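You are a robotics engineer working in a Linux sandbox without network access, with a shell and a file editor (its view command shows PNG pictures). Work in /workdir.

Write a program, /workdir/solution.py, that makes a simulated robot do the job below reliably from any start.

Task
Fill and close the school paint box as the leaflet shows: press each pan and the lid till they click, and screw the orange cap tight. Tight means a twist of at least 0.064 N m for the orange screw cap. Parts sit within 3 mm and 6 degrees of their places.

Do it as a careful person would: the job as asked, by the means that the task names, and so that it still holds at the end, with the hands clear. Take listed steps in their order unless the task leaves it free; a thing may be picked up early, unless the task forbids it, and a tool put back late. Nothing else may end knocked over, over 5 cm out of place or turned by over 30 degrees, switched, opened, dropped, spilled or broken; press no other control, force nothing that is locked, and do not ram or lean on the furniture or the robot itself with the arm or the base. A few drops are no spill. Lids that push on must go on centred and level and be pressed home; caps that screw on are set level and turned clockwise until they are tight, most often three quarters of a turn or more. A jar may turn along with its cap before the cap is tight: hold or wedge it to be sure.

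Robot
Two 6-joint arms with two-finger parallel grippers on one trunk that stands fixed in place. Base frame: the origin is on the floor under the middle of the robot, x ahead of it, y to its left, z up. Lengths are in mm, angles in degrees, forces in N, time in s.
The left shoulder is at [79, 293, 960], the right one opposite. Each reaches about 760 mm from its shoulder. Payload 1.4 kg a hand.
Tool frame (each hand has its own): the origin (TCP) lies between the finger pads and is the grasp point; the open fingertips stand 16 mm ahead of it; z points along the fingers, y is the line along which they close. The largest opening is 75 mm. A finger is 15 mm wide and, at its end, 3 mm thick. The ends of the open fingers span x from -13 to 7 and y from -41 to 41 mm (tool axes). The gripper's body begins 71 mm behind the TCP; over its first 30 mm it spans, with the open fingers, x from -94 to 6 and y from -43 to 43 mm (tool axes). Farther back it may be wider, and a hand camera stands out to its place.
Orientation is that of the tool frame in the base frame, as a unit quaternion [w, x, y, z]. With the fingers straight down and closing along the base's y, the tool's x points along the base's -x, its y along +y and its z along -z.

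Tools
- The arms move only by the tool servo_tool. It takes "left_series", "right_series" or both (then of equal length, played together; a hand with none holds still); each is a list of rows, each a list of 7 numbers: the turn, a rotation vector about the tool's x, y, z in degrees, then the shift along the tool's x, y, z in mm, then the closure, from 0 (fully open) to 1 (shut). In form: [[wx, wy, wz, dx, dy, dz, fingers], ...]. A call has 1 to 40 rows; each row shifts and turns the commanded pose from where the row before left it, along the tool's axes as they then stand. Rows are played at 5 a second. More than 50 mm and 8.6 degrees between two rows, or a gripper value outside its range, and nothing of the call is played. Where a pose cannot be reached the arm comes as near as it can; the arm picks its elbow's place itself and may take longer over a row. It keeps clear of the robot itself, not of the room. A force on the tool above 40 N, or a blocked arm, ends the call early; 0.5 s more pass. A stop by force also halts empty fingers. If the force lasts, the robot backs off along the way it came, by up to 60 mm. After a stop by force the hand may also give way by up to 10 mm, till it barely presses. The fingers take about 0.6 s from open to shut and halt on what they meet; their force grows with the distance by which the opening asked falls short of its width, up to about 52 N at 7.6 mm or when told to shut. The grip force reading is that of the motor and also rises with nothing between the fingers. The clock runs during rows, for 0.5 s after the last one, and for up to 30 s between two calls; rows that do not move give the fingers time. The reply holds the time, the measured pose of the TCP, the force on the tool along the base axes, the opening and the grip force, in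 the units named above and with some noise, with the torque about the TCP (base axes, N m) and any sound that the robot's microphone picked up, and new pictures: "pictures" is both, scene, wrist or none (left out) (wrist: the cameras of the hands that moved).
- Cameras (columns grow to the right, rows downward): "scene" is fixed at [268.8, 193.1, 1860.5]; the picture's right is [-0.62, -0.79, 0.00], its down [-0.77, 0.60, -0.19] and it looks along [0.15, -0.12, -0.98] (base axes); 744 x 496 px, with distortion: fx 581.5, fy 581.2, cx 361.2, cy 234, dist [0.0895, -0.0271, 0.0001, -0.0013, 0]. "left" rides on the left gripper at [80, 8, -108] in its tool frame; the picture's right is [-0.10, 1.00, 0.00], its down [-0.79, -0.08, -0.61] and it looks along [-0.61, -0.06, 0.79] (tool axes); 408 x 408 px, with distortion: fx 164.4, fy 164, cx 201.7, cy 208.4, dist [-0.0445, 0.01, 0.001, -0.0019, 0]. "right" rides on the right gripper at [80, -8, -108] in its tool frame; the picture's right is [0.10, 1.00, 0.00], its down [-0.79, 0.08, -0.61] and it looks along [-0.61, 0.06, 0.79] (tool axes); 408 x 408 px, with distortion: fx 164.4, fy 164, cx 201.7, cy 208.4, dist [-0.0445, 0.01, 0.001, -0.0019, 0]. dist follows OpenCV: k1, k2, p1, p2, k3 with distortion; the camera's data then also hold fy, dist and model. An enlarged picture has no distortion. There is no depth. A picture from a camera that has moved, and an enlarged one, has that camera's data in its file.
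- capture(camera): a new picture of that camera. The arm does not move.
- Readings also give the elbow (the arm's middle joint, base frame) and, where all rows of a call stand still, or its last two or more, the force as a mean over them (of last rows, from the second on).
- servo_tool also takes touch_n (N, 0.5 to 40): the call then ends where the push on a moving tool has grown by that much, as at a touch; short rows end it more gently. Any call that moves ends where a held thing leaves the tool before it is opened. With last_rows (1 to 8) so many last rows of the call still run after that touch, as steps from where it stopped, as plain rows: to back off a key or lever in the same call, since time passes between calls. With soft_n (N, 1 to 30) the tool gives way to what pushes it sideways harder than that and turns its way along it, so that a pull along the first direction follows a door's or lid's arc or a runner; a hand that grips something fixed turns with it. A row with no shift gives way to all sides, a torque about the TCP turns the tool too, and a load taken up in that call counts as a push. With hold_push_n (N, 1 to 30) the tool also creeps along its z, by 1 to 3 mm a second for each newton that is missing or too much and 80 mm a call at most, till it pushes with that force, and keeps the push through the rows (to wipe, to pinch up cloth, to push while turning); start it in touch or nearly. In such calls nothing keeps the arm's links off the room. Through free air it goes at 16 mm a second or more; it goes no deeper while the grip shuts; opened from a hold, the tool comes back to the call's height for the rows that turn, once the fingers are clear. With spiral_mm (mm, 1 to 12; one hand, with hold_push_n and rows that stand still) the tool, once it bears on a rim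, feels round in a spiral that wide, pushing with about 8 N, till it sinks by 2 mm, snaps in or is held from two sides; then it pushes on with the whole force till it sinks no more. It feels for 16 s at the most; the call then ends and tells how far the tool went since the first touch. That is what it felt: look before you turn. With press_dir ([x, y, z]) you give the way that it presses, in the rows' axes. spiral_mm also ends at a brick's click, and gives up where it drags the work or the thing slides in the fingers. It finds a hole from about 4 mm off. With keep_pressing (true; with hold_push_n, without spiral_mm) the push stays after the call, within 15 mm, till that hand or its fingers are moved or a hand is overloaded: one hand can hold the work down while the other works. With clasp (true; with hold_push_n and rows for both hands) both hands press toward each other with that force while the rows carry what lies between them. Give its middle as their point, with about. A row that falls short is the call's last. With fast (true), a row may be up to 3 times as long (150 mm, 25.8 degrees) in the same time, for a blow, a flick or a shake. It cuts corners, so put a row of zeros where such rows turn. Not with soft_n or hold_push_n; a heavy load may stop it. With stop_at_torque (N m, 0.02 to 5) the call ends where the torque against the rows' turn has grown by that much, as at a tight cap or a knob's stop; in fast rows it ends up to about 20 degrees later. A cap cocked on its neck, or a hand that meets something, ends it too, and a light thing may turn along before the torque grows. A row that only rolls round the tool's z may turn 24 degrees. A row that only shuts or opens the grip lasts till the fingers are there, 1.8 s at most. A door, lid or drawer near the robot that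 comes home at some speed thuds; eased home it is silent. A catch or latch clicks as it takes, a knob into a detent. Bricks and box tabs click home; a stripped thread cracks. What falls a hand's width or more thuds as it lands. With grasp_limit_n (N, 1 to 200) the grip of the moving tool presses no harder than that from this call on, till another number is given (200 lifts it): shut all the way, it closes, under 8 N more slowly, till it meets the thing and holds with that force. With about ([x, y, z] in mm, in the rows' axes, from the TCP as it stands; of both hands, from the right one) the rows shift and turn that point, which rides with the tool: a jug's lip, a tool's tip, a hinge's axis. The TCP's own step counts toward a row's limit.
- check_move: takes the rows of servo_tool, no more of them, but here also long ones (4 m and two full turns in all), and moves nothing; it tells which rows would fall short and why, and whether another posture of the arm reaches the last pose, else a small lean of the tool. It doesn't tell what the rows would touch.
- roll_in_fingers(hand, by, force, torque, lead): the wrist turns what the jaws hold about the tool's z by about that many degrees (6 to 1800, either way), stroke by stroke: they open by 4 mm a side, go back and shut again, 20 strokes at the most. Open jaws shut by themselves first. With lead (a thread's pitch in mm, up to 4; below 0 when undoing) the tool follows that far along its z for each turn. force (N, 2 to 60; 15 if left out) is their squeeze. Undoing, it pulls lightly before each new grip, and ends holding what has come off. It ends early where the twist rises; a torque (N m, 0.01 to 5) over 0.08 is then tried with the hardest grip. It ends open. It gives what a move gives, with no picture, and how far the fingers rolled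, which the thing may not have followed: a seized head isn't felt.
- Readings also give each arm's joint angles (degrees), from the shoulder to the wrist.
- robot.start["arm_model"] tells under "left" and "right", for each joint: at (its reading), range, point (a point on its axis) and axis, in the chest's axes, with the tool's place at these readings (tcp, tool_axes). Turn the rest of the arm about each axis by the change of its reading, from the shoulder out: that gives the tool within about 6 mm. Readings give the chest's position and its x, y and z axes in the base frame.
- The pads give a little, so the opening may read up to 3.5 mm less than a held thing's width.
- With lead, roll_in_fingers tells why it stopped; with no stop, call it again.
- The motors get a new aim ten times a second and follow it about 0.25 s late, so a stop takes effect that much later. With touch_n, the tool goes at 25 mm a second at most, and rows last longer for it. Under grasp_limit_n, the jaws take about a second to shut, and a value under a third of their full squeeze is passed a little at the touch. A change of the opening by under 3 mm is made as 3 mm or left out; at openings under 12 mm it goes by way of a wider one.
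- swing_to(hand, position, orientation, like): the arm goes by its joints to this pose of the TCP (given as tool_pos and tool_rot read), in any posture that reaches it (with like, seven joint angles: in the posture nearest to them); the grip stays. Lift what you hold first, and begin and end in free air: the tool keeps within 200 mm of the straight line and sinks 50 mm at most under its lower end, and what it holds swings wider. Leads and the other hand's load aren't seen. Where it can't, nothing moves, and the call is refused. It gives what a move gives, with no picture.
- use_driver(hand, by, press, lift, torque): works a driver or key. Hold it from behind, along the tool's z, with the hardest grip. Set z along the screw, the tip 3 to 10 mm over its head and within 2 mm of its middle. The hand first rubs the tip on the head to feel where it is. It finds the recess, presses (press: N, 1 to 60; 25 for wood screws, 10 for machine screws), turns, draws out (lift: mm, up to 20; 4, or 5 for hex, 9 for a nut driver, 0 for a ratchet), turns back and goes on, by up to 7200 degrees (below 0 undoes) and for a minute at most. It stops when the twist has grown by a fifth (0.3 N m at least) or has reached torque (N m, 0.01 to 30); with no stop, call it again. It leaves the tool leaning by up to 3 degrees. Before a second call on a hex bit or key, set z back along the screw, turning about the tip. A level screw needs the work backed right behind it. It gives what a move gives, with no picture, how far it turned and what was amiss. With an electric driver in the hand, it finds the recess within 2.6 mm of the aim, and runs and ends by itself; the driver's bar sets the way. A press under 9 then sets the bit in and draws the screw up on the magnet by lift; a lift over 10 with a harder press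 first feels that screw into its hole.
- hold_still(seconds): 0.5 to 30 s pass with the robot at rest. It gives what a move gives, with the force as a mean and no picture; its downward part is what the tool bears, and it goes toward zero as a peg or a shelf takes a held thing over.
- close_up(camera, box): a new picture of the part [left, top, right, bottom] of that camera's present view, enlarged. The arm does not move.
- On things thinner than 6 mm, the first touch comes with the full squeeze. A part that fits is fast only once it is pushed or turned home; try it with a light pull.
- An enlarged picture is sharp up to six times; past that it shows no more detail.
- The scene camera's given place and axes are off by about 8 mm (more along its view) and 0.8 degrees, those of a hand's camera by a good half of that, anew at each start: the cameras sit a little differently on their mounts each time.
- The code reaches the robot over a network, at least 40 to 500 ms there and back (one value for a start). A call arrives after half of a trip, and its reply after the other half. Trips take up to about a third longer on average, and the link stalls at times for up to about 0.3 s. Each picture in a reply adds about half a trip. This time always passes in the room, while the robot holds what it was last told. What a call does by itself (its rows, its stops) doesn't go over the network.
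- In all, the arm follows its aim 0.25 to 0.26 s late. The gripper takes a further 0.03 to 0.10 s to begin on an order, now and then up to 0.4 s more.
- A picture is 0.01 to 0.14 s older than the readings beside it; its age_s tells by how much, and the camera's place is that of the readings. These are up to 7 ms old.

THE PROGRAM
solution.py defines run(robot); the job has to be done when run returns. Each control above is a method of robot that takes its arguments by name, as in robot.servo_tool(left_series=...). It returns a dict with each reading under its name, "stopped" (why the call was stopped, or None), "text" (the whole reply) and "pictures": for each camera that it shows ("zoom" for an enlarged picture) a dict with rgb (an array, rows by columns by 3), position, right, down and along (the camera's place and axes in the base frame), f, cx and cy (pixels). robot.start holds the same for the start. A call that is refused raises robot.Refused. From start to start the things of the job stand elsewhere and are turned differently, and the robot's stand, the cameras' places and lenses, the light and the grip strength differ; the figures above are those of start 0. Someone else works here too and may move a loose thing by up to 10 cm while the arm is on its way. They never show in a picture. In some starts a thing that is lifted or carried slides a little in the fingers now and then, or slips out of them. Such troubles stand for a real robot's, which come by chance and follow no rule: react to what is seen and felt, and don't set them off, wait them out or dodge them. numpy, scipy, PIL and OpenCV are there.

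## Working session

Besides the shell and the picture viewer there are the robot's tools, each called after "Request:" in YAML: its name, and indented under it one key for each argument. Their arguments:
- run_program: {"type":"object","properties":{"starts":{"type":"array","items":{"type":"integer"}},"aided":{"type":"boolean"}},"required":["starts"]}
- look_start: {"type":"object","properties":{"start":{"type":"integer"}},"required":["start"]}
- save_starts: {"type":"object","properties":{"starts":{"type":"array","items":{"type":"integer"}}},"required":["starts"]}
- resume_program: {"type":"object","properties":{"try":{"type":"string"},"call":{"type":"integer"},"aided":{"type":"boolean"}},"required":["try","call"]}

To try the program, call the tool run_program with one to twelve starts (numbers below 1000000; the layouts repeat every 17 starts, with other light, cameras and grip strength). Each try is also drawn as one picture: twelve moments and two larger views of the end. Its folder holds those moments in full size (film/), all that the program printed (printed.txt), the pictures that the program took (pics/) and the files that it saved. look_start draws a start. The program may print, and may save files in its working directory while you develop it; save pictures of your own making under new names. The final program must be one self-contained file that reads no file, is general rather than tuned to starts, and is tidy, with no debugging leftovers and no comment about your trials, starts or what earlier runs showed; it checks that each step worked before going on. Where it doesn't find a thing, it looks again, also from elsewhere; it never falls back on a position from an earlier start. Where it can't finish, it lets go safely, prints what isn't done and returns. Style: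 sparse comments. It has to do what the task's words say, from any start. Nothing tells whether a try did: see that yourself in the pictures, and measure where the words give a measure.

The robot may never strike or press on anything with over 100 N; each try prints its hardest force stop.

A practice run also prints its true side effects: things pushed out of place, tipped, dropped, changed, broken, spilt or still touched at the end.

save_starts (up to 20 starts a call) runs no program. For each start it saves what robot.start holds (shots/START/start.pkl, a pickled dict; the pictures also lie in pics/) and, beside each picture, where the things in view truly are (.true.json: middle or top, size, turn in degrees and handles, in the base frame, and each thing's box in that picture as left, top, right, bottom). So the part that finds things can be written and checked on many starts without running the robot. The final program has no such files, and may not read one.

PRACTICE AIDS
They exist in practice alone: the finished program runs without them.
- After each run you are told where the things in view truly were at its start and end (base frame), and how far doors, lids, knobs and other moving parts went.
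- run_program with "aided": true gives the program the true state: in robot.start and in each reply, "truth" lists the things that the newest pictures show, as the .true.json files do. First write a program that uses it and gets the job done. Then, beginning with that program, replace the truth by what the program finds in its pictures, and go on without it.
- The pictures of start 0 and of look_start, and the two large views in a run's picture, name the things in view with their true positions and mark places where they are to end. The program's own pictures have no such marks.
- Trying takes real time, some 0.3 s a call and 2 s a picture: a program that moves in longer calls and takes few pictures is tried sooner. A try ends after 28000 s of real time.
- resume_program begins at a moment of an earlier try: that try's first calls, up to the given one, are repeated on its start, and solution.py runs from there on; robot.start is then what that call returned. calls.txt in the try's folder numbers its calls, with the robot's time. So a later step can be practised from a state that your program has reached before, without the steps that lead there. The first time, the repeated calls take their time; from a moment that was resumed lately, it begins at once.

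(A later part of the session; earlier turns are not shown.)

```bash
cd /workdir; cat src/58_plan.py src/60_bench.py src/57_steps.py
```

```text
# ---------------------------------------------------------------- planning transfers

TRANSFER = 3.5  # the cost of picking a part up once more
# place: the part's pose; grasp: the tool's pose in its frame; hold: its pose in tool axes once it is pinched.
Pick = collections.namedtuple("Pick", "cost arm place grasp hold width")


def slant(tools, shape=None):
    """The cost of fitting a part in with the hand leaning, when the camera sees the box at a flat angle."""
    return (np.arccos(np.clip(-tools[..., 2, 2], -1, 1)) / DEG / (25 if shape is LID else 30)) ** 3


def free_spots(terrain, shape, near, most=14):
    """Places on the board with room to put a part down, beginning with those nearest to a point."""
    room = int(norm(np.sort(shape.half)[1:])) + 7
    spots = grid(BOARD[0] + min(room, 85), BOARD[1] - (room, min(room, 85)), 0, 6.0).reshape(-1, 3)
    spots = spots[terrain.widened(room).at(spots) < 1]
    spots, kept = spots[np.argsort(norm(spots - near))], []
    while len(spots) and len(kept) < most:
        kept.append(spots[0])
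        spots = spots[norm(spots - spots[0]) > 35 + 4 * len(kept)]
    return np.reshape(kept, (-1, 3))


class Plan:
    """The cheapest chain of transfers that takes a part to its goal.

    On the way the part may be put down on the board, to be turned over or taken up by the other hand.
    togo holds the cost that remains from each free spot and way of resting there.
    """

    def __init__(self, arms, terrain, shape, goal, shunned):
        self.arms, self.shape, self.grasps = arms, shape, grasps_of(shape)
        self.terrain, self.roomy, self.goals = terrain, terrain.widened(3), goal @ pose(shape.turns)
        ground = Terrain(np.maximum(terrain.height, shunned.height))
        self.spots = free_spots(ground, shape, apply(inv(arms[0].cal.box), [(430, 0, 752)])[0])
        grasps, turns = self.grasps, facing(YAWS[:, None], TILTS)
        tools = self.goals[:, None] @ grasps.tools
        self.finish = np.array([(strain(arm, tools, grasps.widths, terrain, (1, 7), 2) + slant(tools, shape)).min(0) for arm in arms])
        tools = pose(turns, self.spots[:, None, None] + 16 * Z - turns @ NIP)
        hands = np.stack([strain(arm, tools, grasps.widths.max(), self.roomy, (10, 16), 6) for arm in arms], 1).astype(np.float32)
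        self.togo, level = np.full((len(self.spots), len(RESTS)), np.inf, np.float32), grasps.level
        for _ in range(4):
            put = np.full((len(arms), len(grasps.grasp)), np.inf)
            for hand, togo in zip(hands, self.togo):
                put = np.minimum(put, (hand[..., grasps.tilt] + togo[grasps.rests]).min(1))
            self.onward = self.best_for_grasps(put + grasps.stance_costs)
            held = (np.minimum(self.finish, self.onward) + grasps.costs + TRANSFER)[:, grasps.grasp] + grasps.stance_costs
            for hand, togo in zip(hands, self.togo):
                taken = (hand[..., grasps.tilt[level]] + held[:, None, level].astype(np.float32)).min(0)
                np.minimum.at(togo, grasps.rests[:, level].ravel(), taken.ravel())

    def best_for_grasps(self, costs):
        best = np.full(self.finish.shape, np.inf)
        for row, values in zip(best, costs):
            np.minimum.at(row, self.grasps.grasp, values)
        return best

    def first_grasp(self, place, direct=True, shun=()):
        """The best way to pick the part up, with less room to spare if need be."""
        later = (np.minimum(self.finish, self.onward) if direct else self.onward) + self.grasps.costs
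        for margin in (3, 1, 0):
            pick = self.pick(place, self.terrain.widened(margin), later, shun)
            if np.isfinite(pick.cost):
                return pick
        raise Failure(f"no hand can take the {self.shape.name} to its place")

    def pick(self, place, terrain, later, shun):
        """Where the part is hard to get at, the hand may come in a little askew. It shuns the grasps that failed."""
        grasps, places, options = self.grasps, place @ pose(self.shape.turns), []
        square = places[:, None] @ grasps.tools
        for twist, lean in itertools.product((0, -5, 5, -10, 10), (0, -2.5, 2.5)):
            turns = rot(Z, twist * DEG) @ square[..., :3, :3] @ rot(Y, lean * DEG)
            tools = pose(turns, square[..., :3, 3] + (square[..., :3, :3] - turns) @ NIP)
            now = np.array([strain(arm, tools, grasps.widths, terrain, (0, 7, 14)) for arm in self.arms])
            costs = now + later[:, None] + abs(twist) / 8
            for arm, failed in shun:
                costs[self.arms.index(arm)] += 0.5 + 2.5 * np.exp(-(norm(turns - failed[:3, :3]).max(-1) / 0.4) ** 2)
            best = side, turn, k = np.unravel_index(costs.argmin(), costs.shape)
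            options.append(Pick(costs[best], self.arms[side], places[turn], inv(places[turn]) @ tools[turn, k],
                                inv(grasps.tools[k]), grasps.widths[k]))
            if len(options) == 1 and now[best] < 3.5 and np.isfinite(costs[best]):
                break
        return min(options, key=lambda option: option.cost)

    def to_goal(self, arm, hold, width):
        """The cost of taking the held part to its goal, and its pose there."""
        tools = self.goals @ inv(hold)
        costs = strain(arm, pose(None, Z) @ tools, width, self.terrain, (0, 7), -3) + slant(tools, self.shape)
        return costs.min(), self.goals[costs.argmin()]

    def to_spot(self, part):
        """The cost of going on by way of the board, and the held part's pose as it is put down there."""
        arm, hold, width = part.holder, part.hold, part.width
        closing = hold[1, :3]
        turns = RESTS[:, None] @ rot(closing, np.arange(-45, 46, TURN_STEP) * DEG)
        face, fall, _ = settling(self.shape, turns[..., 2, :])
        rest, lean = np.nonzero((face == np.arange(len(RESTS))[:, None] % 6) & np.isfinite(fall) & (abs(turns @ closing)[..., 2] < 0.3))
        turns = turns[rest, lean]
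        heights = -(turns[:, 2] @ np.concatenate(self.shape.hulls).T).min(1)
        places = pose(turns, self.spots[:, None] + heights[:, None] * Z)
        costs = strain(arm, places @ inv(hold), width, self.roomy, (0, 10, 16), 2) + fall[rest, lean]
        costs += np.minimum(self.togo[:, self.grasps.kinds[rest]], 99)
        if not np.isfinite(costs).any():
            return np.inf, part.pose
        return costs.min(), places[np.unravel_index(costs.argmin(), costs.shape)]


# ---------------------------------------------------------------- the bench and what is on it

IN_FRONT = (500.0, 40.0, 752.0)  # the middle of the table area in which the box is looked for


class Part:
    """A loose part: where it lies, or which arm holds it and how, and the colours seen of its paint."""

    def __init__(self, shape, place):
        self.shape, self.pose = shape, place
        self.holder, self.width, self.home, self.paints = None, 0.0, False, []
        self.hold, self.first_hold, self.taken_hold = None, None, None

    @property
    def spot(self):
        return self.pose[:3, 3]

    @property
    def shortfall(self):
        """How much narrower than the part the opening of the hand that holds it is."""
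        return self.width * (1 - self.shape.squash) - self.holder.opening

    def cover(self, terrain):
        for hull in self.shape.hulls:
            terrain.add(apply(self.pose, hull))

    @property
    def paint(self):
        return np.median(self.paints, 0)

    @property
    def looks_white(self):
        return bool(self.paints) and min(PAINTS, key=lambda name: paint_distance(self.paint, PAINTS[name])) == "white"

    def unlikeness(self, other):
        return paint_distance(self.paint, other.paint) if self.paints and other.paints else 0.1

    def note_paint(self, view, place):
        paint = paint_seen(view, place) if self.shape is PAN and place[2, 2] > 0.7 else None
        if paint is not None:
            self.paints.append(paint)


class Bench:
    """Both arms, and what is known of the things in front of them."""

    def __init__(self, robot):
        self.robot, self.parts, self.clicks = robot, [], []
        self.arms = [Arm(robot, hand, pose(None, IN_FRONT), self.clicks) for hand in HANDS]
        self.fixed = furniture(pose(None, IN_FRONT))
        self.shunned = Terrain()  # where nothing is to be put down
        self.surveyed = False

    def terrain(self, without=None):
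        terrain = self.fixed.copy()
        for part in self.parts:
            if part is not without and part.holder is None:
                part.cover(terrain)
        return terrain

    def airspace(self):
        """The terrain with room to spare, raised everywhere while the place of some part is unknown."""
        terrain = self.terrain().widened(10)
        return Terrain(np.maximum(terrain.height, 30 if self.surveyed else 60)) if self.missing() else terrain

    def held(self):
        return next((part for part in self.parts if part.holder), None)

    def missing(self):
        have = collections.Counter(part.shape for part in self.parts)
        return list((collections.Counter(step.shape for step in STEPS) - have).elements())

    def park(self, arm):
        side = SIDE[arm.hand]
        if not arm.parked:
            arm.travel(inv(arm.cal.box) @ pose(facing(side * 50, 10), (245, side * 520, 930)), self.airspace(), opening=OPEN)
        arm.parked = True

    def use(self, arm):
        for other in self.arms:
            if other is not arm:
                self.park(other)
        arm.parked = False
        return arm

    def nearest_arm(self, point):
        return self.arms[int(apply(self.arms[0].cal.box, [point])[0, 1] < 0)]

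    def go_and_see(self, arm, point, distance, earlier=()):
        """Takes the arm to where it sees the point, steeply and unlike the earlier lines of sight."""
        terrain, options = self.airspace(), []
        for scale, slant in itertools.product((1, 1.3, 1.7), (20, 5)):
            tools, sight, cost = arm.vantages(point, scale * distance, terrain, slant)
            cost += 3 * (1 + sight[:, 2]) + 1.2 * (scale - 1) + (slant < 20) * 0.1
            for before in earlier:
                cost += 2 * np.exp(-(norm(sight - before) / 0.4) ** 2)
            options += zip(cost, tools, sight)
        if not options:
            raise Failure("there is no place to look from")
        _, tool, sight = min(options, key=lambda option: option[0])
        with contextlib.suppress(Setback):
            self.use(arm).travel(tool, terrain, opening=OPEN)
        return sight

    def landmarks(self, view):
        """The edges of the box and of the pans that have clicked into it, as far as no part hides them."""
        pans = [part for part in self.parts if part.home and part.shape is PAN]
        frames = BOX_EDGES
        for pan in pans:
            frames = frames[(abs(frames.points - pan.spot)[:, :2] > np.divide(PAN_SLOT, 2) + 0.5).any(1)]
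        cakes = [PAN.edges(view, pan.pose).placed(pan.pose) for pan in pans]
        edges = Edges.join([frames] + [cake[cake.points[:, 2] > 17.5][::2] for cake in cakes])
        for part in self.parts:
            place = view.tool @ part.hold if part.holder is view.arm else part.pose
            if norm(place[:2, 3]) < 220:
                edges = edges[~part.shape.hides(place, view.eye, edges.points + 0.7 * unit(view.eye - edges.points))]
        return edges

    def sight_box(self, arm, middle=None, radius=0.0, learn=True):
        """A picture of the box, with the camera's pose corrected by it if view.sure.

        A picture of just a part of it also pins the arm's calibration there.
        """
        view = arm.look(corners((-62, -110, 10), (62, 110, 10)), 5) if middle is None else arm.look(middle, radius)
        view.sure = arm.find_box(view, self.landmarks(view), learn)
        if view.sure and middle is not None:
            arm.cal.pin(view.q, view.cam)
        return view

    def landmarks_seen(self, view):
        """Those landmarks that show in a view, and those that should but do not."""
        edges, _, _, strength = find_steps(view, self.landmarks(view), 0.7)
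        return edges[strength > 3.5 * view.grain], edges[strength <= 3.5 * view.grain]

    def covered_spots(self, view):
        """Points in the box where something unknown hides the landmarks, each with a score."""
        lost = self.landmarks_seen(view)[1].points
        near = norm(lost[:, None] - lost) < 18
        return [(some.sum() / 30, view.on_plane(view.pixels(lost[some].mean(0))[0], 20)) for some in near]

    def locate_box(self):
        earlier = []
        for arm, shift in zip(self.arms * 3, (0, 0, 150, -150, 300, -300)):
            earlier.append(self.go_and_see(arm, shift * Y, 380, earlier))
            wide = arm.look(shift * Y, 260)
            for guess in box_guesses(wide, 200 + abs(shift), 3.0):
                close = arm.look(apply(guess, corners((-62, -110, 10), (62, 110, 10))), 25)
                fit = Fit(lambda *_: BOX_EDGES, [close], guess, sigmas(15, 4), (10, 8, 6, 4, 2, 1, 1))
                if fit.share > 0.75 and fit.support > 100:
                    box = pose(None, IN_FRONT + fit.pose[:3, 3] * (1, 1, 0))
                    for each in self.arms:
                        each.cal.box = box
                    self.fixed = furniture(box)
                    return
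        raise Failure("the box was not found")

    def start_up(self):
        for arm in self.arms:
            self.park(arm)
            arm.find_fingers()
        self.locate_box()
        for arm in self.arms:
            earlier = []
            for distance in (260, 200, 380, 200, 260):
                earlier.append(self.go_and_see(arm, 0 * X, distance, earlier))
                self.sight_box(arm)
            if len(arm.cal.sightings) < 3:
                raise Failure(f"the {arm.hand} camera does not make out the box")

    def views_of(self, point, distance, radius, count=2):
        """Pictures of a point from several sides. In the box, its landmarks are masked out."""
        arm, earlier, views = self.nearest_arm(point), [], []
        for _ in range(count):
            earlier.append(self.go_and_see(arm, point, distance, earlier))
            pinned = over_box(point) and self.sight_box(arm, point, 110).sure
            views.append(arm.look(point, radius))
            if pinned:
                marks = self.landmarks_seen(views[-1])[0]
                for spot, along in zip(marks.points, marks.along):
                    views[-1].block([spot - 2 * along, spot + 2 * along], 0.2)
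        return views

    def add(self, shape, views, fit):
        """Takes a part into the list, unless it is there already."""
        if any(norm(part.spot - fit.pose[:3, 3]) < 12 for part in self.parts):
            return
        part = Part(shape, fit.pose)
        for k, view in enumerate(views):
            part.note_paint(view, fit.seen_by(view, k))
        if shape not in self.missing():
            twins = [other for other in self.parts if other.shape is shape and not other.home]
            if not twins:
                return
            self.parts.remove(min(twins, key=part.unlikeness))
        self.parts.append(part)

    def inspect(self, point):
        views = self.views_of(point, 210, 42)
        found = identify(views, point)
        if found:
            self.add(found[0], views, found[1])

    def explained(self, point):
        """Whether a known part accounts for edges around this point."""
        return any((abs(apply(inv(part.pose), [point])[0]) < part.shape.half + 9 * (not part.home)).all() for part in self.parts)

    def scan(self, points, least=0.35, earlier=()):
        """Looks at the table around these points, and inspects what it finds there until no part is missing."""
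        tiles, spots = [], []
        for point in points:
            arm = self.nearest_arm(point)
            self.go_and_see(arm, point, 300, earlier)
            view = self.sight_box(arm) if norm(point) < 300 else None
            if view and view.sure and norm(point) < 120 and self.surveyed:
                spots += self.covered_spots(view)
            tiles.append((arm.look(point, 125), point))
        for view, _ in tiles:
            view.cam = view.arm.cal.camera(view.q)
        for shape in STREAKS:
            streaks = [streak(view, point, 150, *STREAKS[shape][:2]) for view, point in tiles if shape in self.missing()]
            for length, place in sorted(streaks, key=lambda found: -found[0])[:3]:
                if length and shape in self.missing():
                    radius = norm(shape.half) + 15
                    views = self.views_of(place[:3, 3], 2 * radius, radius)
                    fit = fit_long(shape, views, place[:3, 3])
                    if fit and fit.share > 0.55:
                        self.add(shape, views, fit)
        spots += [(score * (0.6 if point[0] < -232 else 1), point) for view, middle in tiles
                  for score, point in enclosed_spots(view, middle, 150) if -260 < point[0] < 165 and not over_box(point, 12)]
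        queue = []
        for score, point in sorted(spots, key=lambda spot: -spot[0]):
            if score > least and not self.explained(point) and all(norm(point - other) > 24 for other in queue):
                queue.append(point)
        count = len(self.missing())
        for point in sorted(queue[:count], key=lambda p: p[1]) + queue[count:count + 8]:
            if any(shape in SKETCHES for shape in self.missing()) and not self.explained(point):
                self.inspect(point)

    def survey(self):
        """Searches the whole table, each time from other places, until all parts are found."""
        for shift, least, earlier in ((0, 0.35, ()), (75, 0.25, [-Z]), (-40, 0.2, [unit(X - Z)])):
            if self.missing():
                rows = [y + shift for y in (380, 230, 80, -80, -230, -380)] + [-455] * (shift > 0)
                self.scan([np.array([x, y, 0.0]) for y in rows for x in (-145, 40)], least, earlier)
        if self.missing():
            raise Failure("not found: " + ", ".join(shape.name for shape in self.missing()))
        self.surveyed = True

    def look_in_box(self, part):
        """Measures the pose of a part that is in the box about where it was thought to be. Returns whether it is."""
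        shape, terrain, radius = part.shape, self.terrain(part), norm(part.shape.half) + 18
        views, model = self.views_of(part.spot, max(210, 2 * radius), radius, 3), unhidden(shape, terrain)
        fit = seat_fit(shape, terrain, views, part.pose)
        if fit.share < 0.8:
            starts = [track(shape, view, part.pose, sigmas(3, 5), axis, model).pose for view in views for axis in (X, Y, Z)]
            fit = max((Fit(model, views, start, sigmas(4, 8), (4, 3, 2, 1, 0.7), slack=0.3) for start in [part.pose] + starts),
                      key=lambda each: each.merit)
        found = fit.share > 0.6 * shape.clarity
        part.pose = fit.pose if found else part.pose
        return found

    def look_again(self, part):
        """Finds a part anew that is not, or may not be, as it was last seen."""
        point = part.spot * (1, 1, 0) + (18 if over_box(part.spot) else 6) * Z
        if over_box(point) and part in self.parts and self.look_in_box(part):
            return
        self.parts = [other for other in self.parts if other is not part]
        if part.shape in SKETCHES:
            self.inspect(point)
        for offsets in ([0 * X], [90 * Y, -90 * Y]):
            if self.missing():
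                self.scan([point * (1, 1, 0) + offset for offset in offsets])
        self.survey()

    def part_for(self, step):
        """The part that a step asks for. Pans are told apart by matching all their colours at once."""
        parts = [part for part in self.parts if part.shape is step.shape and not part.home]
        if step.shape is not PAN:
            return parts[0]
        names = list(PAINTS)[-len(parts):]
        costs = [[paint_distance(part.paint, PAINTS[name]) ** 2 if part.paints else 0 for part in parts] for name in names]
        return parts[linear_sum_assignment(costs)[1][0]]


# ---------------------------------------------------------------- the leaflet's steps

# goal: the part's pose in the box; depth: how far it goes into its place; grip: the squeeze that it is held with.
Step = collections.namedtuple("Step", "name shape goal depth grip")
ACROSS = rot(Z, np.pi / 2)
STEPS = [Step(colour + " pan", PAN, pose(ACROSS, (x, y, 12.5)), 5, 40)
         for colour, (x, y) in zip(PAINTS, itertools.product(PAN_ROWS, PAN_COLUMNS))]
STEPS += [Step("water well", WELL, pose(None, (39, -88, 16.5)), 9.2, 25),
          Step("cap", CAP, pose(None, (39, -88, 30)), 6.5, 15),
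          Step("brush", BRUSH, pose(rot(X, -np.pi / 2), (BRUSH_LINE, 28, 16.4)), 8, 15),
          Step("eraser", ERASER, pose(ACROSS, (-51, -88, 11.4)), 5, 15),
          Step("dabber", DABBER, pose(ACROSS, (-9, -88, 13)), 6, 8),
          Step("lid", LID, pose(None, (0, 0, 26.3)), 3.3, 50)]
CLICKING = (PAN, LID)
```

```bash
cd /workdir; cat dev/dbg.py; ls runs | grep ^031; for r in runs/031*; do echo == $r; grep -n '\*\*' $r/trace.txt | cut -c1-150 | head -12; done
```

```text
import pickle,time,inspect as _insp,traceback
np.set_printoptions(precision=1,suppress=True,linewidth=200)
LOG=[]; OUT=open('trace.txt','w',buffering=1); JOB=[None]; CALLS=[0]; BRIEF=[]
def dg(s): return np.r_[s[:3],s[3:]/DEG]
def now(): return max(a.reply['time'] for a in JOB[0].bench.arms) if JOB[0] else 0
def P(*a): print(f'[{now():.0f}|{len(LOG)-1}]',*a,file=OUT)
def B(*a): P('**',*a); BRIEF.append((f'[{now():.0f}] '+' '.join(map(str,a)))[:700 if 'Error' in str(a) else 110])
def tl(T): return round(np.arccos(np.clip(-T[2,2],-1,1))/DEG)
def wrap(owner,name,before=None,after=None):
    f=getattr(owner,name) if not isinstance(owner,dict) else owner[name]
    def g(*a,**k):
        if before: before(*a,**k)
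        r=f(*a,**k)
        if after: after(r,*a,**k)
        return r
    if isinstance(owner,dict): owner[name]=g
    else: setattr(owner,name,g)
def callers():
    f=_insp.currentframe(); o=[]
    while f:
        if f.f_code.co_name not in('g','callers','<lambda>','_look','_play','_sb'): o.append(f.f_code.co_name)
        f=f.f_back
    return o
def _v(r,self,pic,cam): self.jpg=cv2.imencode('.jpg',pic['rgb'][...,::-1],[1,95,cv2.IMWRITE_JPEG_SAMPLING_FACTOR,cv2.IMWRITE_JPEG_SAMPLING_FACTOR_444])[1]
wrap(View,'__init__',after=_v)
def _look(v,self,*a,**k):
    v.log=dict(tag='<'.join(callers()[:2]),jpg=v.jpg,bgr=True,f=v.f,centre=v.centre,cam=v.cam,tool=v.tool,opening=v.opening,hand=self.hand,q=v.q,time=self.reply['time'],truth=self.truth); LOG.append(v.log)
wrap(Arm,'look',after=_look)
def _track(f,shape,v,place,*a,**k):
    if 'check_hold' in v.log['tag']: P('   slid?',round(f.share,2),f.count,dg(gap(place,f.pose))); return
    v.log.update(uv=v.pixels(shape.edges(v,f.pose).placed(f.pose).points)[0].astype('f4'),share=f.share,shape=shape.name,start=place,pose=f.pose,fcam=v.cam)
    P('   track',v.log['tag'],round(f.share,2),f.count,dg(gap(place,f.pose)),'open',v.opening)
wrap(globals(),'track',after=_track)
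def _ch0(s,part,*a): part.was=part.hold
def _ch(r,s,part,*a):
    v=s.views[-1]; m=unhidden(part.shape,s.bench.terrain(),True); f=Fit(m,[v],part.hold,sigmas(.001,.001),(.7,))
    v.log.update(uv=v.pixels(m(v,part.hold).placed(part.hold).points)[0].astype('f4'),share=f.share,shape=part.shape.name,start=part.was,pose=part.hold,first=part.first_hold,fcam=v.cam)
    P('   hold',v.log['tag'][11:],round(f.share,2),f.count,len(s.views),dg(gap(part.was,part.hold)),'open',v.opening)
wrap(Job,'check_hold',before=_ch0,after=_ch)
TRUTH={}
def _listen(r,s,reply):
    for t in reply.get('truth') or []: TRUTH[t['name']]=t
    s.truth=reply.get('truth')
wrap(Arm,'listen',after=_listen)
def _box(ok,self,v,edges,learn=True):
    v.log.update(uv=v.pixels(edges.points)[0].astype('f4'),share=v.fit.share,ok=ok,learn=learn,fcam=v.cam,info=v.fit.info)
    P('   box',self.hand[0],ok,round(v.fit.share,2),v.fit.count,dg(gap(np.eye(4),v.fit.pose)))
wrap(Arm,'find_box',after=_box)
def _seat(f,shape,terrain,views,place):
    for v in views: v.log.update(uv=v.pixels(unhidden(shape,terrain)(v,f.pose).placed(f.pose).points)[0].astype('f4'),share=f.share,shape=shape.name,start=place,pose=f.pose,fcam=v.cam)
    P('   seat',shape.name,len(views),round(f.share,2),f.count,dg(gap(place,f.pose)))
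wrap(globals(),'seat_fit',after=_seat)
wrap(Bench,'look_in_box',after=lambda r,s,part:P('  in_box',r,part.spot,part.pose[2,:3]*100))
wrap(Job,'poke',before=lambda s,part,step:B(' poke',step.name))
def _id(r,views,point):
    for k,v in enumerate(views):
        v.log.update(spot=point)
        if r: T=r[1].seen_by(v,k); v.log.update(uv=v.pixels(r[0].edges(v,T).placed(T).points)[0].astype('f4'),share=r[1].share,shape=r[0].name,pose=r[1].pose)
    P('  identify',point,r and (r[0].name,round(r[1].share,2),r[1].pose[:3,3],180-tl(r[1].pose)))
wrap(globals(),'identify',after=_id)
def _note(r,self,reply):
    ex=[l[:170] for l in reply['text'].split('\n') if l and not l.startswith(('time','left_','right_','chest','left joints','right joints'))]
    if JOB[0] and (reply.get('stopped') or any('heard' in e or 'reach' in e for e in ex)): (P if all('snap' in e or 'torque' in e or ('blocked' in e and 'press' in callers()) or 'stops so far' in e for e in ex) else B)('  !!',self.hand,callers()[2:5],ex)
wrap(Arm,'note',after=_note)
def FM(a): return np.array(a.reply[a.hand+'_wrist_force']),np.array(a.reply[a.hand+'_moment'])*100
wrap(Job,'__init__',after=lambda r,s,robot:JOB.__setitem__(0,s))
STEP=[0]
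wrap(Job,'fit_in',before=lambda s,step,*a:(STEP.__setitem__(0,step.name),P('=====',step.name,'cpu',round(time.process_time()),MEM())))
wrap(Plan,'first_grasp',after=lambda r,s,place,*a:P('plan',r.arm.hand,'at',place[:3,3],'w',r.width,'tilt',tl(r.place@r.grasp),'cost',round(r.cost,1),'g',r.grasp[:3,3],'askew',round(norm(log(r.hold@r.grasp))/DEG),'margin',round(r.arm.room(r.place@r.grasp)[1])))
wrap(Job,'take',after=lambda r,s,part,*a:B('replan') if not r else P(' taken',part.holder.opening,'paint',part.paints and (np.median(part.paints,0)*100).round()))
wrap(Job,'bring',before=lambda s,part,place:P(' bring',callers()[0],place[:3,3],'tilt',tl(place@inv(part.hold)),'up',place[2,:3]))
wrap(Job,'insert',after=lambda r,s,part,plan,step,goal:(P if r else B)(' inserted',step.name,r,dg(gap(goal,part.pose))))
def _off(r,s,part,place,*a,**k):
    LOG[-1].update(part=moved(place,-r),hold=part.hold,vtool=LOG[-1].get('fcam',LOG[-1]['cam'])@inv(part.holder.cal.mount()),step=STEP[0]); P('  offset',callers()[1],dg(r),'F',FM(part.holder)[0])
wrap(Job,'offset',after=_off)
wrap(Arm,'press',after=lambda r,a,*x:P('  pressed clicks',sum(a.clicks),*FM(a)))
wrap(Arm,'let_go',before=lambda a,o,*x:P('  let_go',o,*FM(a),'at',a.tool[:3,3],'yaw',round(np.arctan2(-a.tool[0,1],a.tool[1,1])/DEG),'w',a.opening))
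wrap(Bench,'look_again',before=lambda s,part:P(' look_again',part.shape.name,part.spot))
wrap(Bench,'scan',before=lambda s,pts,*a:P(' scan',len(pts),[x.name for x in s.missing()]))
wrap(Job,'stroke_for',after=lambda r,s,cap,*a:P(' stroke',r[0].hand,len(r[1]),tl(r[1][0]),r[1][0][:3,3]))
wrap(Job,'turn_cap',after=lambda r,s,a,*x:P('  turned',r,a.opening,*FM(a)))
def _sb(self,*a): Exception.__init__(self,*a); B('SETBACK',STEP[0],str(a[0])[:60],*callers()[1:4])
Setback.__init__=_sb
def save(**kw): pickle.dump(LOG,open('log.pkl','wb'))
_run=run
def run(robot):
    try: _run(robot)
    except Exception: B(traceback.format_exc()[-700:])
    finally:
        save(); print('\n'.join(BRIEF[:8])); print('done',len(JOB[0].done),'cpu',round(time.process_time()),'clicks',sum(JOB[0].bench.clicks),'mem',MEM())
def _sv(r,b):
    if not hasattr(b,'dumped'):
        b.dumped=1; pickle.dump(dict(parts=[(p.shape.name,p.pose,p.paints) for p in b.parts],cal=[(a.cal.box,a.cal.seat,a.cal.values) for a in b.arms]),open('parts.pkl','wb'))
wrap(Bench,'survey',after=_sv)
031_start116
031_start69
031_start70
031_start71
031_start72
031_start73
031_start74
031_start76
031_start78
031_start84
031_start89
031_start96
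== runs/031_start116
202:[700|162] **  poke red pan
261:[835|193] **   !! right ['grip', 'let_go', 'release'] ["right hand out of reach, approached as far as the arm can: row 1 (row 1: the arm can't tak
531:[1521|341] **  inserted water well False [-72.6 -67.9  -3.4  -0.1   2.    0.6]
== runs/031_start69
344:[852|229] ** SETBACK green pan something is in the way transfer advance persist
519:[1196|324] ** SETBACK cap the part is not where it was take transfer advance
528:[1229|330] ** SETBACK cap the fingers missed the part transfer advance persist
722:[1622|433] ** SETBACK dabber the part may not be in its place transfer advance persist
== runs/031_start70
48:[268|75] ** SETBACK white pan something is in the way transfer advance persist
184:[544|149] **   !! left ['follow', 'let_go', 'release'] ['heard: pop']
186:[548|149] **  poke orange pan
584:[1401|364] ** SETBACK cap the part is not where it was take transfer advance
673:[1711|416] ** SETBACK cap the cap is not on its neck advance persist fit_in
802:[1902|499] **  inserted cap False [ 7.3 -0.5  6.  -0.7  0.8 -3.9]
805:[1910|500] ** SETBACK cap something is in the way transfer advance persist
932:[2064|571] **  inserted cap False [ 7.3 -0.5  6.  -0.6  0.9 11.1]
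936:[2070|572] ** SETBACK cap something is in the way transfer advance persist
1067:[2214|637] **  inserted cap False [ 7.3 -0.5  6.  -0.5  1.  26.1]
1071:[2222|638] ** SETBACK cap something is in the way transfer advance persist
1198:[2357|701] **  inserted cap False [ 7.3 -0.5  6.  -0.5  1.  26.1]
== runs/031_start71
47:[253|75] ** SETBACK 0 something is in the way transfer bring_forward persist
137:[467|121] ** SETBACK orange pan the part is not where it was take transfer advance
162:[521|137] **   !! right ['grip', 'let_go', 'release'] ['right hand out of reach, approached as far as the arm can: row 1 (row 1: the arm is stretc
243:[645|179] **   !! right ['grip', 'let_go', 'release'] ["right hand out of reach, approached as far as the arm can: row 1 (row 1: the arm can't tak
347:[845|237] **   !! right ['grip', 'let_go', 'release'] ["right hand out of reach, approached as far as the arm can: row 1 (row 1: the arm can't tak
648:[1483|406] ** SETBACK dabber something is in the way transfer advance persist
675:[1548|421] ** SETBACK dabber the part may not be in its place transfer advance persist
== runs/031_start72
239:[750|176] **  poke blue pan
441:[1217|284] ** SETBACK water well the part may not be in its place transfer advance persist
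== runs/031_start73
409:[950|291] ** SETBACK black pan the part is not where it was take transfer advance
== runs/031_start74
274:[807|202] **  poke purple pan
279:[826|203] ** SETBACK purple pan the part does not click advance persist fit_in
589:[1436|369] ** SETBACK water well the part may not be in its place transfer advance persist
== runs/031_start76
185:[548|151] **  poke red pan
203:[621|160] ** SETBACK pink pan the part is not where it was take transfer advance
486:[1144|319] ** SETBACK water well the part may not be in its place transfer advance persist
== runs/031_start78
388:[932|266] **  poke brown pan
== runs/031_start84
126:[432|119] **  inserted orange pan False [ -54.8 -220.6   -4.4    0.6    0.3   52.2]
== runs/031_start89
109:[393|108] ** SETBACK orange pan the part is not where it was take transfer advance
649:[1456|417] **   !! left ['follow', 'slide', 'take'] ['stopped in row 17 (left hand): the held thing left the tool; the commanded pose is now the m
650:[1456|417] ** SETBACK lid stopped in row 17 (left hand): the held thing left the tool; follow slide take
681:[1522|434] **  poke lid
684:[1538|435] ** SETBACK lid the part does not click advance persist fit_in
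== runs/031_start96
167:[483|137] **   !! left ['follow', 'let_go', 'release'] ['heard: pop', 'stops so far: 1']
169:[487|137] **  poke orange pan
708:[1593|424] ** SETBACK dabber the part may not be in its place transfer advance persist
```

```bash
cd /workdir; sed -n 584,690p runs/031_start70/trace.txt | cut -c1-170
```

```text
[1401|364] ** SETBACK cap the part is not where it was take transfer advance
[1403|364]  look_again cap [-132.4  -50.     6. ]
[1415|366]   identify [-132.4  -50.     6. ] ('cap', 0.88, array([-137.1,  -51.7,    5.9]), 3)
[1415|366] plan right at [-137.1  -51.7    5.9] w 31.7 tilt 35 cost 3.8 g [ 0.   7.  14.1] askew 0 margin 49
[1426|367]    track find<take 0.88 64 [-0.2  1.   0.3  1.3 -0.4  0. ] open 45.9
[1431|368]    track find<take 0.88 64 [-0.1  0.4  0.2  0.3 -0.2  0. ] open 45.9
[1434|369]    track find<take 0.88 64 [ 0.2 -0.1  0.1 -0.  -0.   0. ] open 45.9
[1438|370]    hold take 0.91 49 1 [-0.5  0.  -0.1 -0.1 -0.1  0.1] open 30.5
[1438|370]  taken 30.5 paint []
[1438|370]  bring insert [ 39. -88.  59.] tilt 38 up [0. 0. 1.]
[1443|371]    hold bring 0.81 49 2 [-0.  -0.   0.1 -0.1  0.1  0. ] open 30.5
[1443|372]    box r True 0.83 443 [ 1.7 -0.1  0.4  0.2  0.3  0.1]
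[1448|373]    hold offset 0.81 49 3 [-0. -0.  0. -0. -0.  0.] open 30.5
[1448|374]    box r True 0.88 234 [-0.5  0.6  0.3  0.1  0.   0.1]
[1448|374]   offset line_up [ 0.1  1.5  3.8  0.2 -0.1  0.1] F [ 2.4  0.6 -0.4]
[1452|375]    hold offset 0.81 49 4 [-0. -0.  0. -0. -0.  0.] open 30.5
[1452|376]    box r True 0.89 238 [ 0.   0.3 -0.1  0.   0.   0. ]
[1452|376]   offset line_up [ 0.4  0.9  1.9  0.1 -0.3  0. ] F [-1.1 -1.   0.2]
[1455|377]    hold offset 0.8 49 4 [-0.  -0.   0.1  0.  -0.  -0. ] open 30.5
[1455|378]    box r True 0.89 237 [-0.1 -0.1 -0.1  0.  -0.   0. ]
[1455|378]   offset line_up [-0.8  0.7  0.7 -0.1  0.   0. ] F [0.9 1.3 0.2]
[1458|379]    hold offset 0.8 49 4 [ 0.  0. -0.  0. -0. -0.] open 30.5
[1458|380]    box r True 0.88 235 [-0.3  0.4  0.3  0.  -0.   0. ]
[1458|380]   offset line_up [ 0.2  1.2  0.1 -0.  -0.   0. ] F [0.5 0.7 0.3]
[1464|381]    hold offset 0.83 49 4 [ 0.  -0.   0.   0.   0.1 -0. ] open 30.5
[1464|382]    box r True 0.89 238 [-0.2  0.5 -0.4 -0.   0.   0. ]
[1464|382]   offset feel_in [-0.8  0.4 -1.1 -0.1  0.1  0. ] F [-0.6  0.   0.6]
[1464|382]   let_go 41.7 [-0.6  0.   0.6] [-1.  4. -1.] at [ 34.  -91.8  46. ] yaw 30 w 30.5
[1471|383]    box r True 0.89 257 [-0.2  0.2  0.3  0.   0.  -0. ]
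[1471|384]    seat cap 1 0.96 50 [ 0.6 -0.   1.  -0.7  0.7 -0. ]
[1471|384]  inserted cap True [0. 0. 0. 0. 0. 0.]
[1471|384]  stroke right 10 45 [-4.1 -7.  39.8]
[1473|385]    box r True 0.82 468 [ 1.6  0.4  0.7  0.2  0.2 -0. ]
[1473|386]    seat cap 1 0.95 50 [ 0.7  0.3  2.2 -1.2  0.5 -0. ]
[1479|387]    box r True 0.82 313 [ 0.2  0.4 -0.3 -0.1  0.1  0. ]
[1492|387]   turned (False, 9) 30.8 [-0.4 -1.5  3.2] [ 1. -5. 11.]
[1492|387]   let_go 50.0 [-0.4 -1.5  3.2] [ 1. -5. 11.] at [ 29.6 -86.3  37.9] yaw -7 w 30.8
[1499|388]    box r True 0.78 355 [-0.2 -0.2  0.1  0.1 -0.   0.1]
[1499|389]    seat cap 1 0.9 50 [ 0.3  0.3  2.  -1.2  0.4  0. ]
[1506|390]    box r True 0.84 310 [-0.2  0.7  0.1 -0.1  0.1 -0. ]
[1519|390]   turned (False, 9) 30.5 [-1.9 -0.4  2.5] [ -1. -12.   2.]
[1519|390]   let_go 50.0 [-1.9 -0.4  2.5] [ -1. -12.   2.] at [ 29.7 -87.2  38.5] yaw -7 w 30.5
[1525|391]    box r True 0.81 378 [ 0.1 -0.6  0.2  0.1 -0.  -0. ]
[1525|392]    seat cap 1 0.91 50 [ 0.3  0.3  1.6 -1.2  0.4 -0. ]
[1534|393]    box r True 0.83 303 [ 0.   0.8 -0.3 -0.1 -0.  -0. ]
[1545|393]   turned (False, 9) 30.5 [-0.8 -1.8  3.1] [ 2. -6.  4.]
[1545|393]   let_go 50.0 [-0.8 -1.8  3.1] [ 2. -6.  4.] at [ 30.7 -86.5  40.2] yaw -7 w 30.5
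[1551|394]    box r True 0.81 376 [ 0.2 -0.6  0.4  0.2 -0.1 -0. ]
[1551|395]    seat cap 1 0.89 50 [ 0.3  0.3  1.2 -1.3  0.6 -0. ]
[1558|396]    box r True 0.82 313 [-0.6  0.6 -0.4 -0.1  0.1  0. ]
[1566|396]   !! right ['turn_cap', 'tighten', 'advance'] ['stops so far: 6', 'stopped in row 6 (right hand): the torque grew by the amount asked; the commanded pose is no
[1566|396]   turned (True, 4) 30.0 [ 0.   0.9 -0.8] [ 2. -7. -6.]
[1566|396]   let_go 50.0 [ 0.   0.9 -0.8] [ 2. -7. -6.] at [ 30.9 -91.8  38.8] yaw 31 w 30.0
[1572|397]    box r True 0.82 387 [ 0.2 -0.5  0.2  0.1  0.  -0. ]
[1572|398]    seat cap 1 0.91 50 [ 0.2  0.3  1.1 -1.3  0.4  0. ]
[1580|399]    box r True 0.82 316 [ 0.   0.6 -0.5 -0.2  0.   0.1]
[1592|399]   !! right ['turn_cap', 'tighten', 'advance'] ['stops so far: 6', 'stopped in row 10 (right hand): the torque grew by the amount asked; the commanded pose is n
[1592|399]   turned (True, 9) 30.8 [1.7 2.2 0.3] [4. 1. 4.]
[1592|399]   let_go 50.0 [1.7 2.2 0.3] [4. 1. 4.] at [ 31.6 -87.3  38.5] yaw -4 w 30.8
[1598|400]    box r True 0.81 416 [-0.2 -0.7  0.6  0.2 -0.  -0.1]
[1598|401]    seat cap 1 0.91 50 [ 0.5  0.3  1.1 -1.4  0.5 -0. ]
[1607|402]    box r True 0.83 304 [ 0.7  0.3 -0.4 -0.2 -0.  -0. ]
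[1619|402]   turned (False, 9) 30.0 [-0.5 -0.3  1.6] [ 2. -5.  3.]
[1619|402]   let_go 50.0 [-0.5 -0.3  1.6] [ 2. -5.  3.] at [ 30.6 -87.9  38.7] yaw -7 w 30.0
[1626|403]    box r True 0.8 383 [-0.7 -0.4  0.4  0.1  0.   0. ]
[1626|404]    seat cap 1 0.92 50 [ 0.2  0.1  0.4 -1.2  0.2  0. ]
[1631|405]    box r True 0.82 317 [ 0.6  0.  -0.4 -0.1  0.  -0. ]
[1640|405]   turned (False, 9) 30.8 [-2.1 -0.8  2.5] [ 6. -5.  4.]
[1640|405]   let_go 50.0 [-2.1 -0.8  2.5] [ 6. -5.  4.] at [ 29.8 -87.3  37.6] yaw -7 w 30.8
[1646|406]    box r True 0.82 325 [-0.6 -0.3  0.7  0.2 -0.   0.2]
[1646|407]    seat cap 1 0.9 50 [-0.1  0.3 -0.1 -1.2  0.4  0. ]
[1651|408]    box r True 0.82 317 [-0.1  1.2 -0.6 -0.2 -0.  -0.1]
[1660|408]   !! right ['turn_cap', 'tighten', 'advance'] ['stops so far: 6', 'stopped in row 10 (right hand): the torque grew by the amount asked; the commanded pose is n
[1660|408]   turned (True, 8) 30.5 [7.7 3.9 0.5] [-3.  3. -7.]
[1660|408]   let_go 50.0 [7.7 3.9 0.5] [-3.  3. -7.] at [ 31.8 -88.7  38.6] yaw -3 w 30.5
[1666|409]    box r True 0.82 390 [ 0.1 -0.7  0.4  0.2  0.  -0.1]
[1666|410]    seat cap 1 0.91 50 [ 0.3  0.2 -0.1 -1.4  0.5 -0. ]
[1674|411]    box r True 0.83 314 [ 0.6 -0.4 -0.4 -0.2 -0.  -0.1]
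[1687|411]   !! right ['turn_cap', 'tighten', 'advance'] ['stops so far: 6', 'stopped in row 9 (right hand): the torque grew by the amount asked; the commanded pose is no
[1687|411]   turned (True, 7) 30.5 [3.  1.8 0.6] [ 1.  1. -1.]
[1687|411]   let_go 50.0 [3.  1.8 0.6] [ 1.  1. -1.] at [ 30.4 -87.8  38.9] yaw 5 w 30.5
[1693|412]    box r True 0.81 354 [-0.5  0.   0.4  0.1  0.   0.1]
[1693|413]    seat cap 1 0.91 50 [ 0.3  0.2 -0.4 -1.4  0.5 -0. ]
[1698|414]    box r True 0.81 323 [ 0.2  0.3 -0.3 -0.1  0.  -0. ]
[1707|414]   !! right ['turn_cap', 'tighten', 'advance'] ['stops so far: 6', 'stopped in row 3 (right hand): the torque grew by the amount asked; the commanded pose is no
[1707|414]   turned (True, 1) 30.0 [-8.6 -2.6  1.4] [ 3. -8. -7.]
[1707|414]   let_go 50.0 [-8.6 -2.6  1.4] [ 3. -8. -7.] at [ 35.8 -92.6  45. ] yaw 53 w 30.0
[1711|415]    box r True 0.81 368 [-0.4 -0.7  0.1  0.1  0.2  0. ]
[1711|416]    seat cap 1 0.09 50 [-0.   0.1  0.6  0.1 -0.   0. ]
[1711|416] ** SETBACK cap the cap is not on its neck advance persist fit_in
[1714|416]  look_again cap [ 39.3 -87.8  28.1]
[1717|417]    box r True 0.83 502 [0.3 2.3 0.4 0.2 0.2 0.2]
[1723|419]    box r True 0.83 487 [ 2.3  0.2  0.5  0.3 -0.1 -0.1]
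[1728|421]    box r True 0.9 365 [ 0.7  0.2  0.8  0.  -0.   0.1]
[1728|422]    seat cap 3 0.05 150 [ 0.  -0.4 -0.3 -0.  -0.   0. ]
[1728|422]    track views_of<look_in_box 0.82 65 [ 7.1 -2.4  7.  -0.5  0.5  0. ] open 75.1
[1728|422]    track views_of<look_in_box 0.86 64 [ 7.  -2.5  7.  -0.5  0.5 -0. ] open 75.1
[1728|422]    track views_of<look_in_box 0.84 64 [ 7.  -2.5  7.1 -0.5  0.6 -0. ] open 75.1
[1728|422]    track views_of<look_in_box 0.97 56 [ 6.4 -2.3  6.5  0.3 -0.6 -2.9] open 75.1
[1728|422]    track views_of<look_in_box 0.97 55 [ 6.4 -2.2  6.4  0.2 -0.7  3.4] open 75.1
[1728|422]    track views_of<look_in_box 0.97 55 [ 6.5 -2.   5.8  0.1 -0.6 -5.8] open 75.1
[1728|422]    track views_of<look_in_box 0.85 65 [ 6.9 -3.2  7.1  0.3  1.3  0. ] open 75.1
[1728|422]    track views_of<look_in_box 0.85 65 [ 6.9 -3.2  7.1  0.3  1.3  0. ] open 75.1
[1728|422]    track views_of<look_in_box 0.85 65 [ 6.9 -3.2  7.1  0.3  1.3  0. ] open 75.1
[1728|422]   in_box True [ 45.5 -90.7  35.6] [ -2.4  -0.1 100. ]
[1728|422] plan right at [ 45.5 -90.7  35.6] w 31.7 tilt 36 cost 4.7 g [ 0.  10.  13.1] askew 0 margin 6
[1731|423]    box r True 0.81 421 [0.2 0.1 0.  0.1 0.2 0.1]
```

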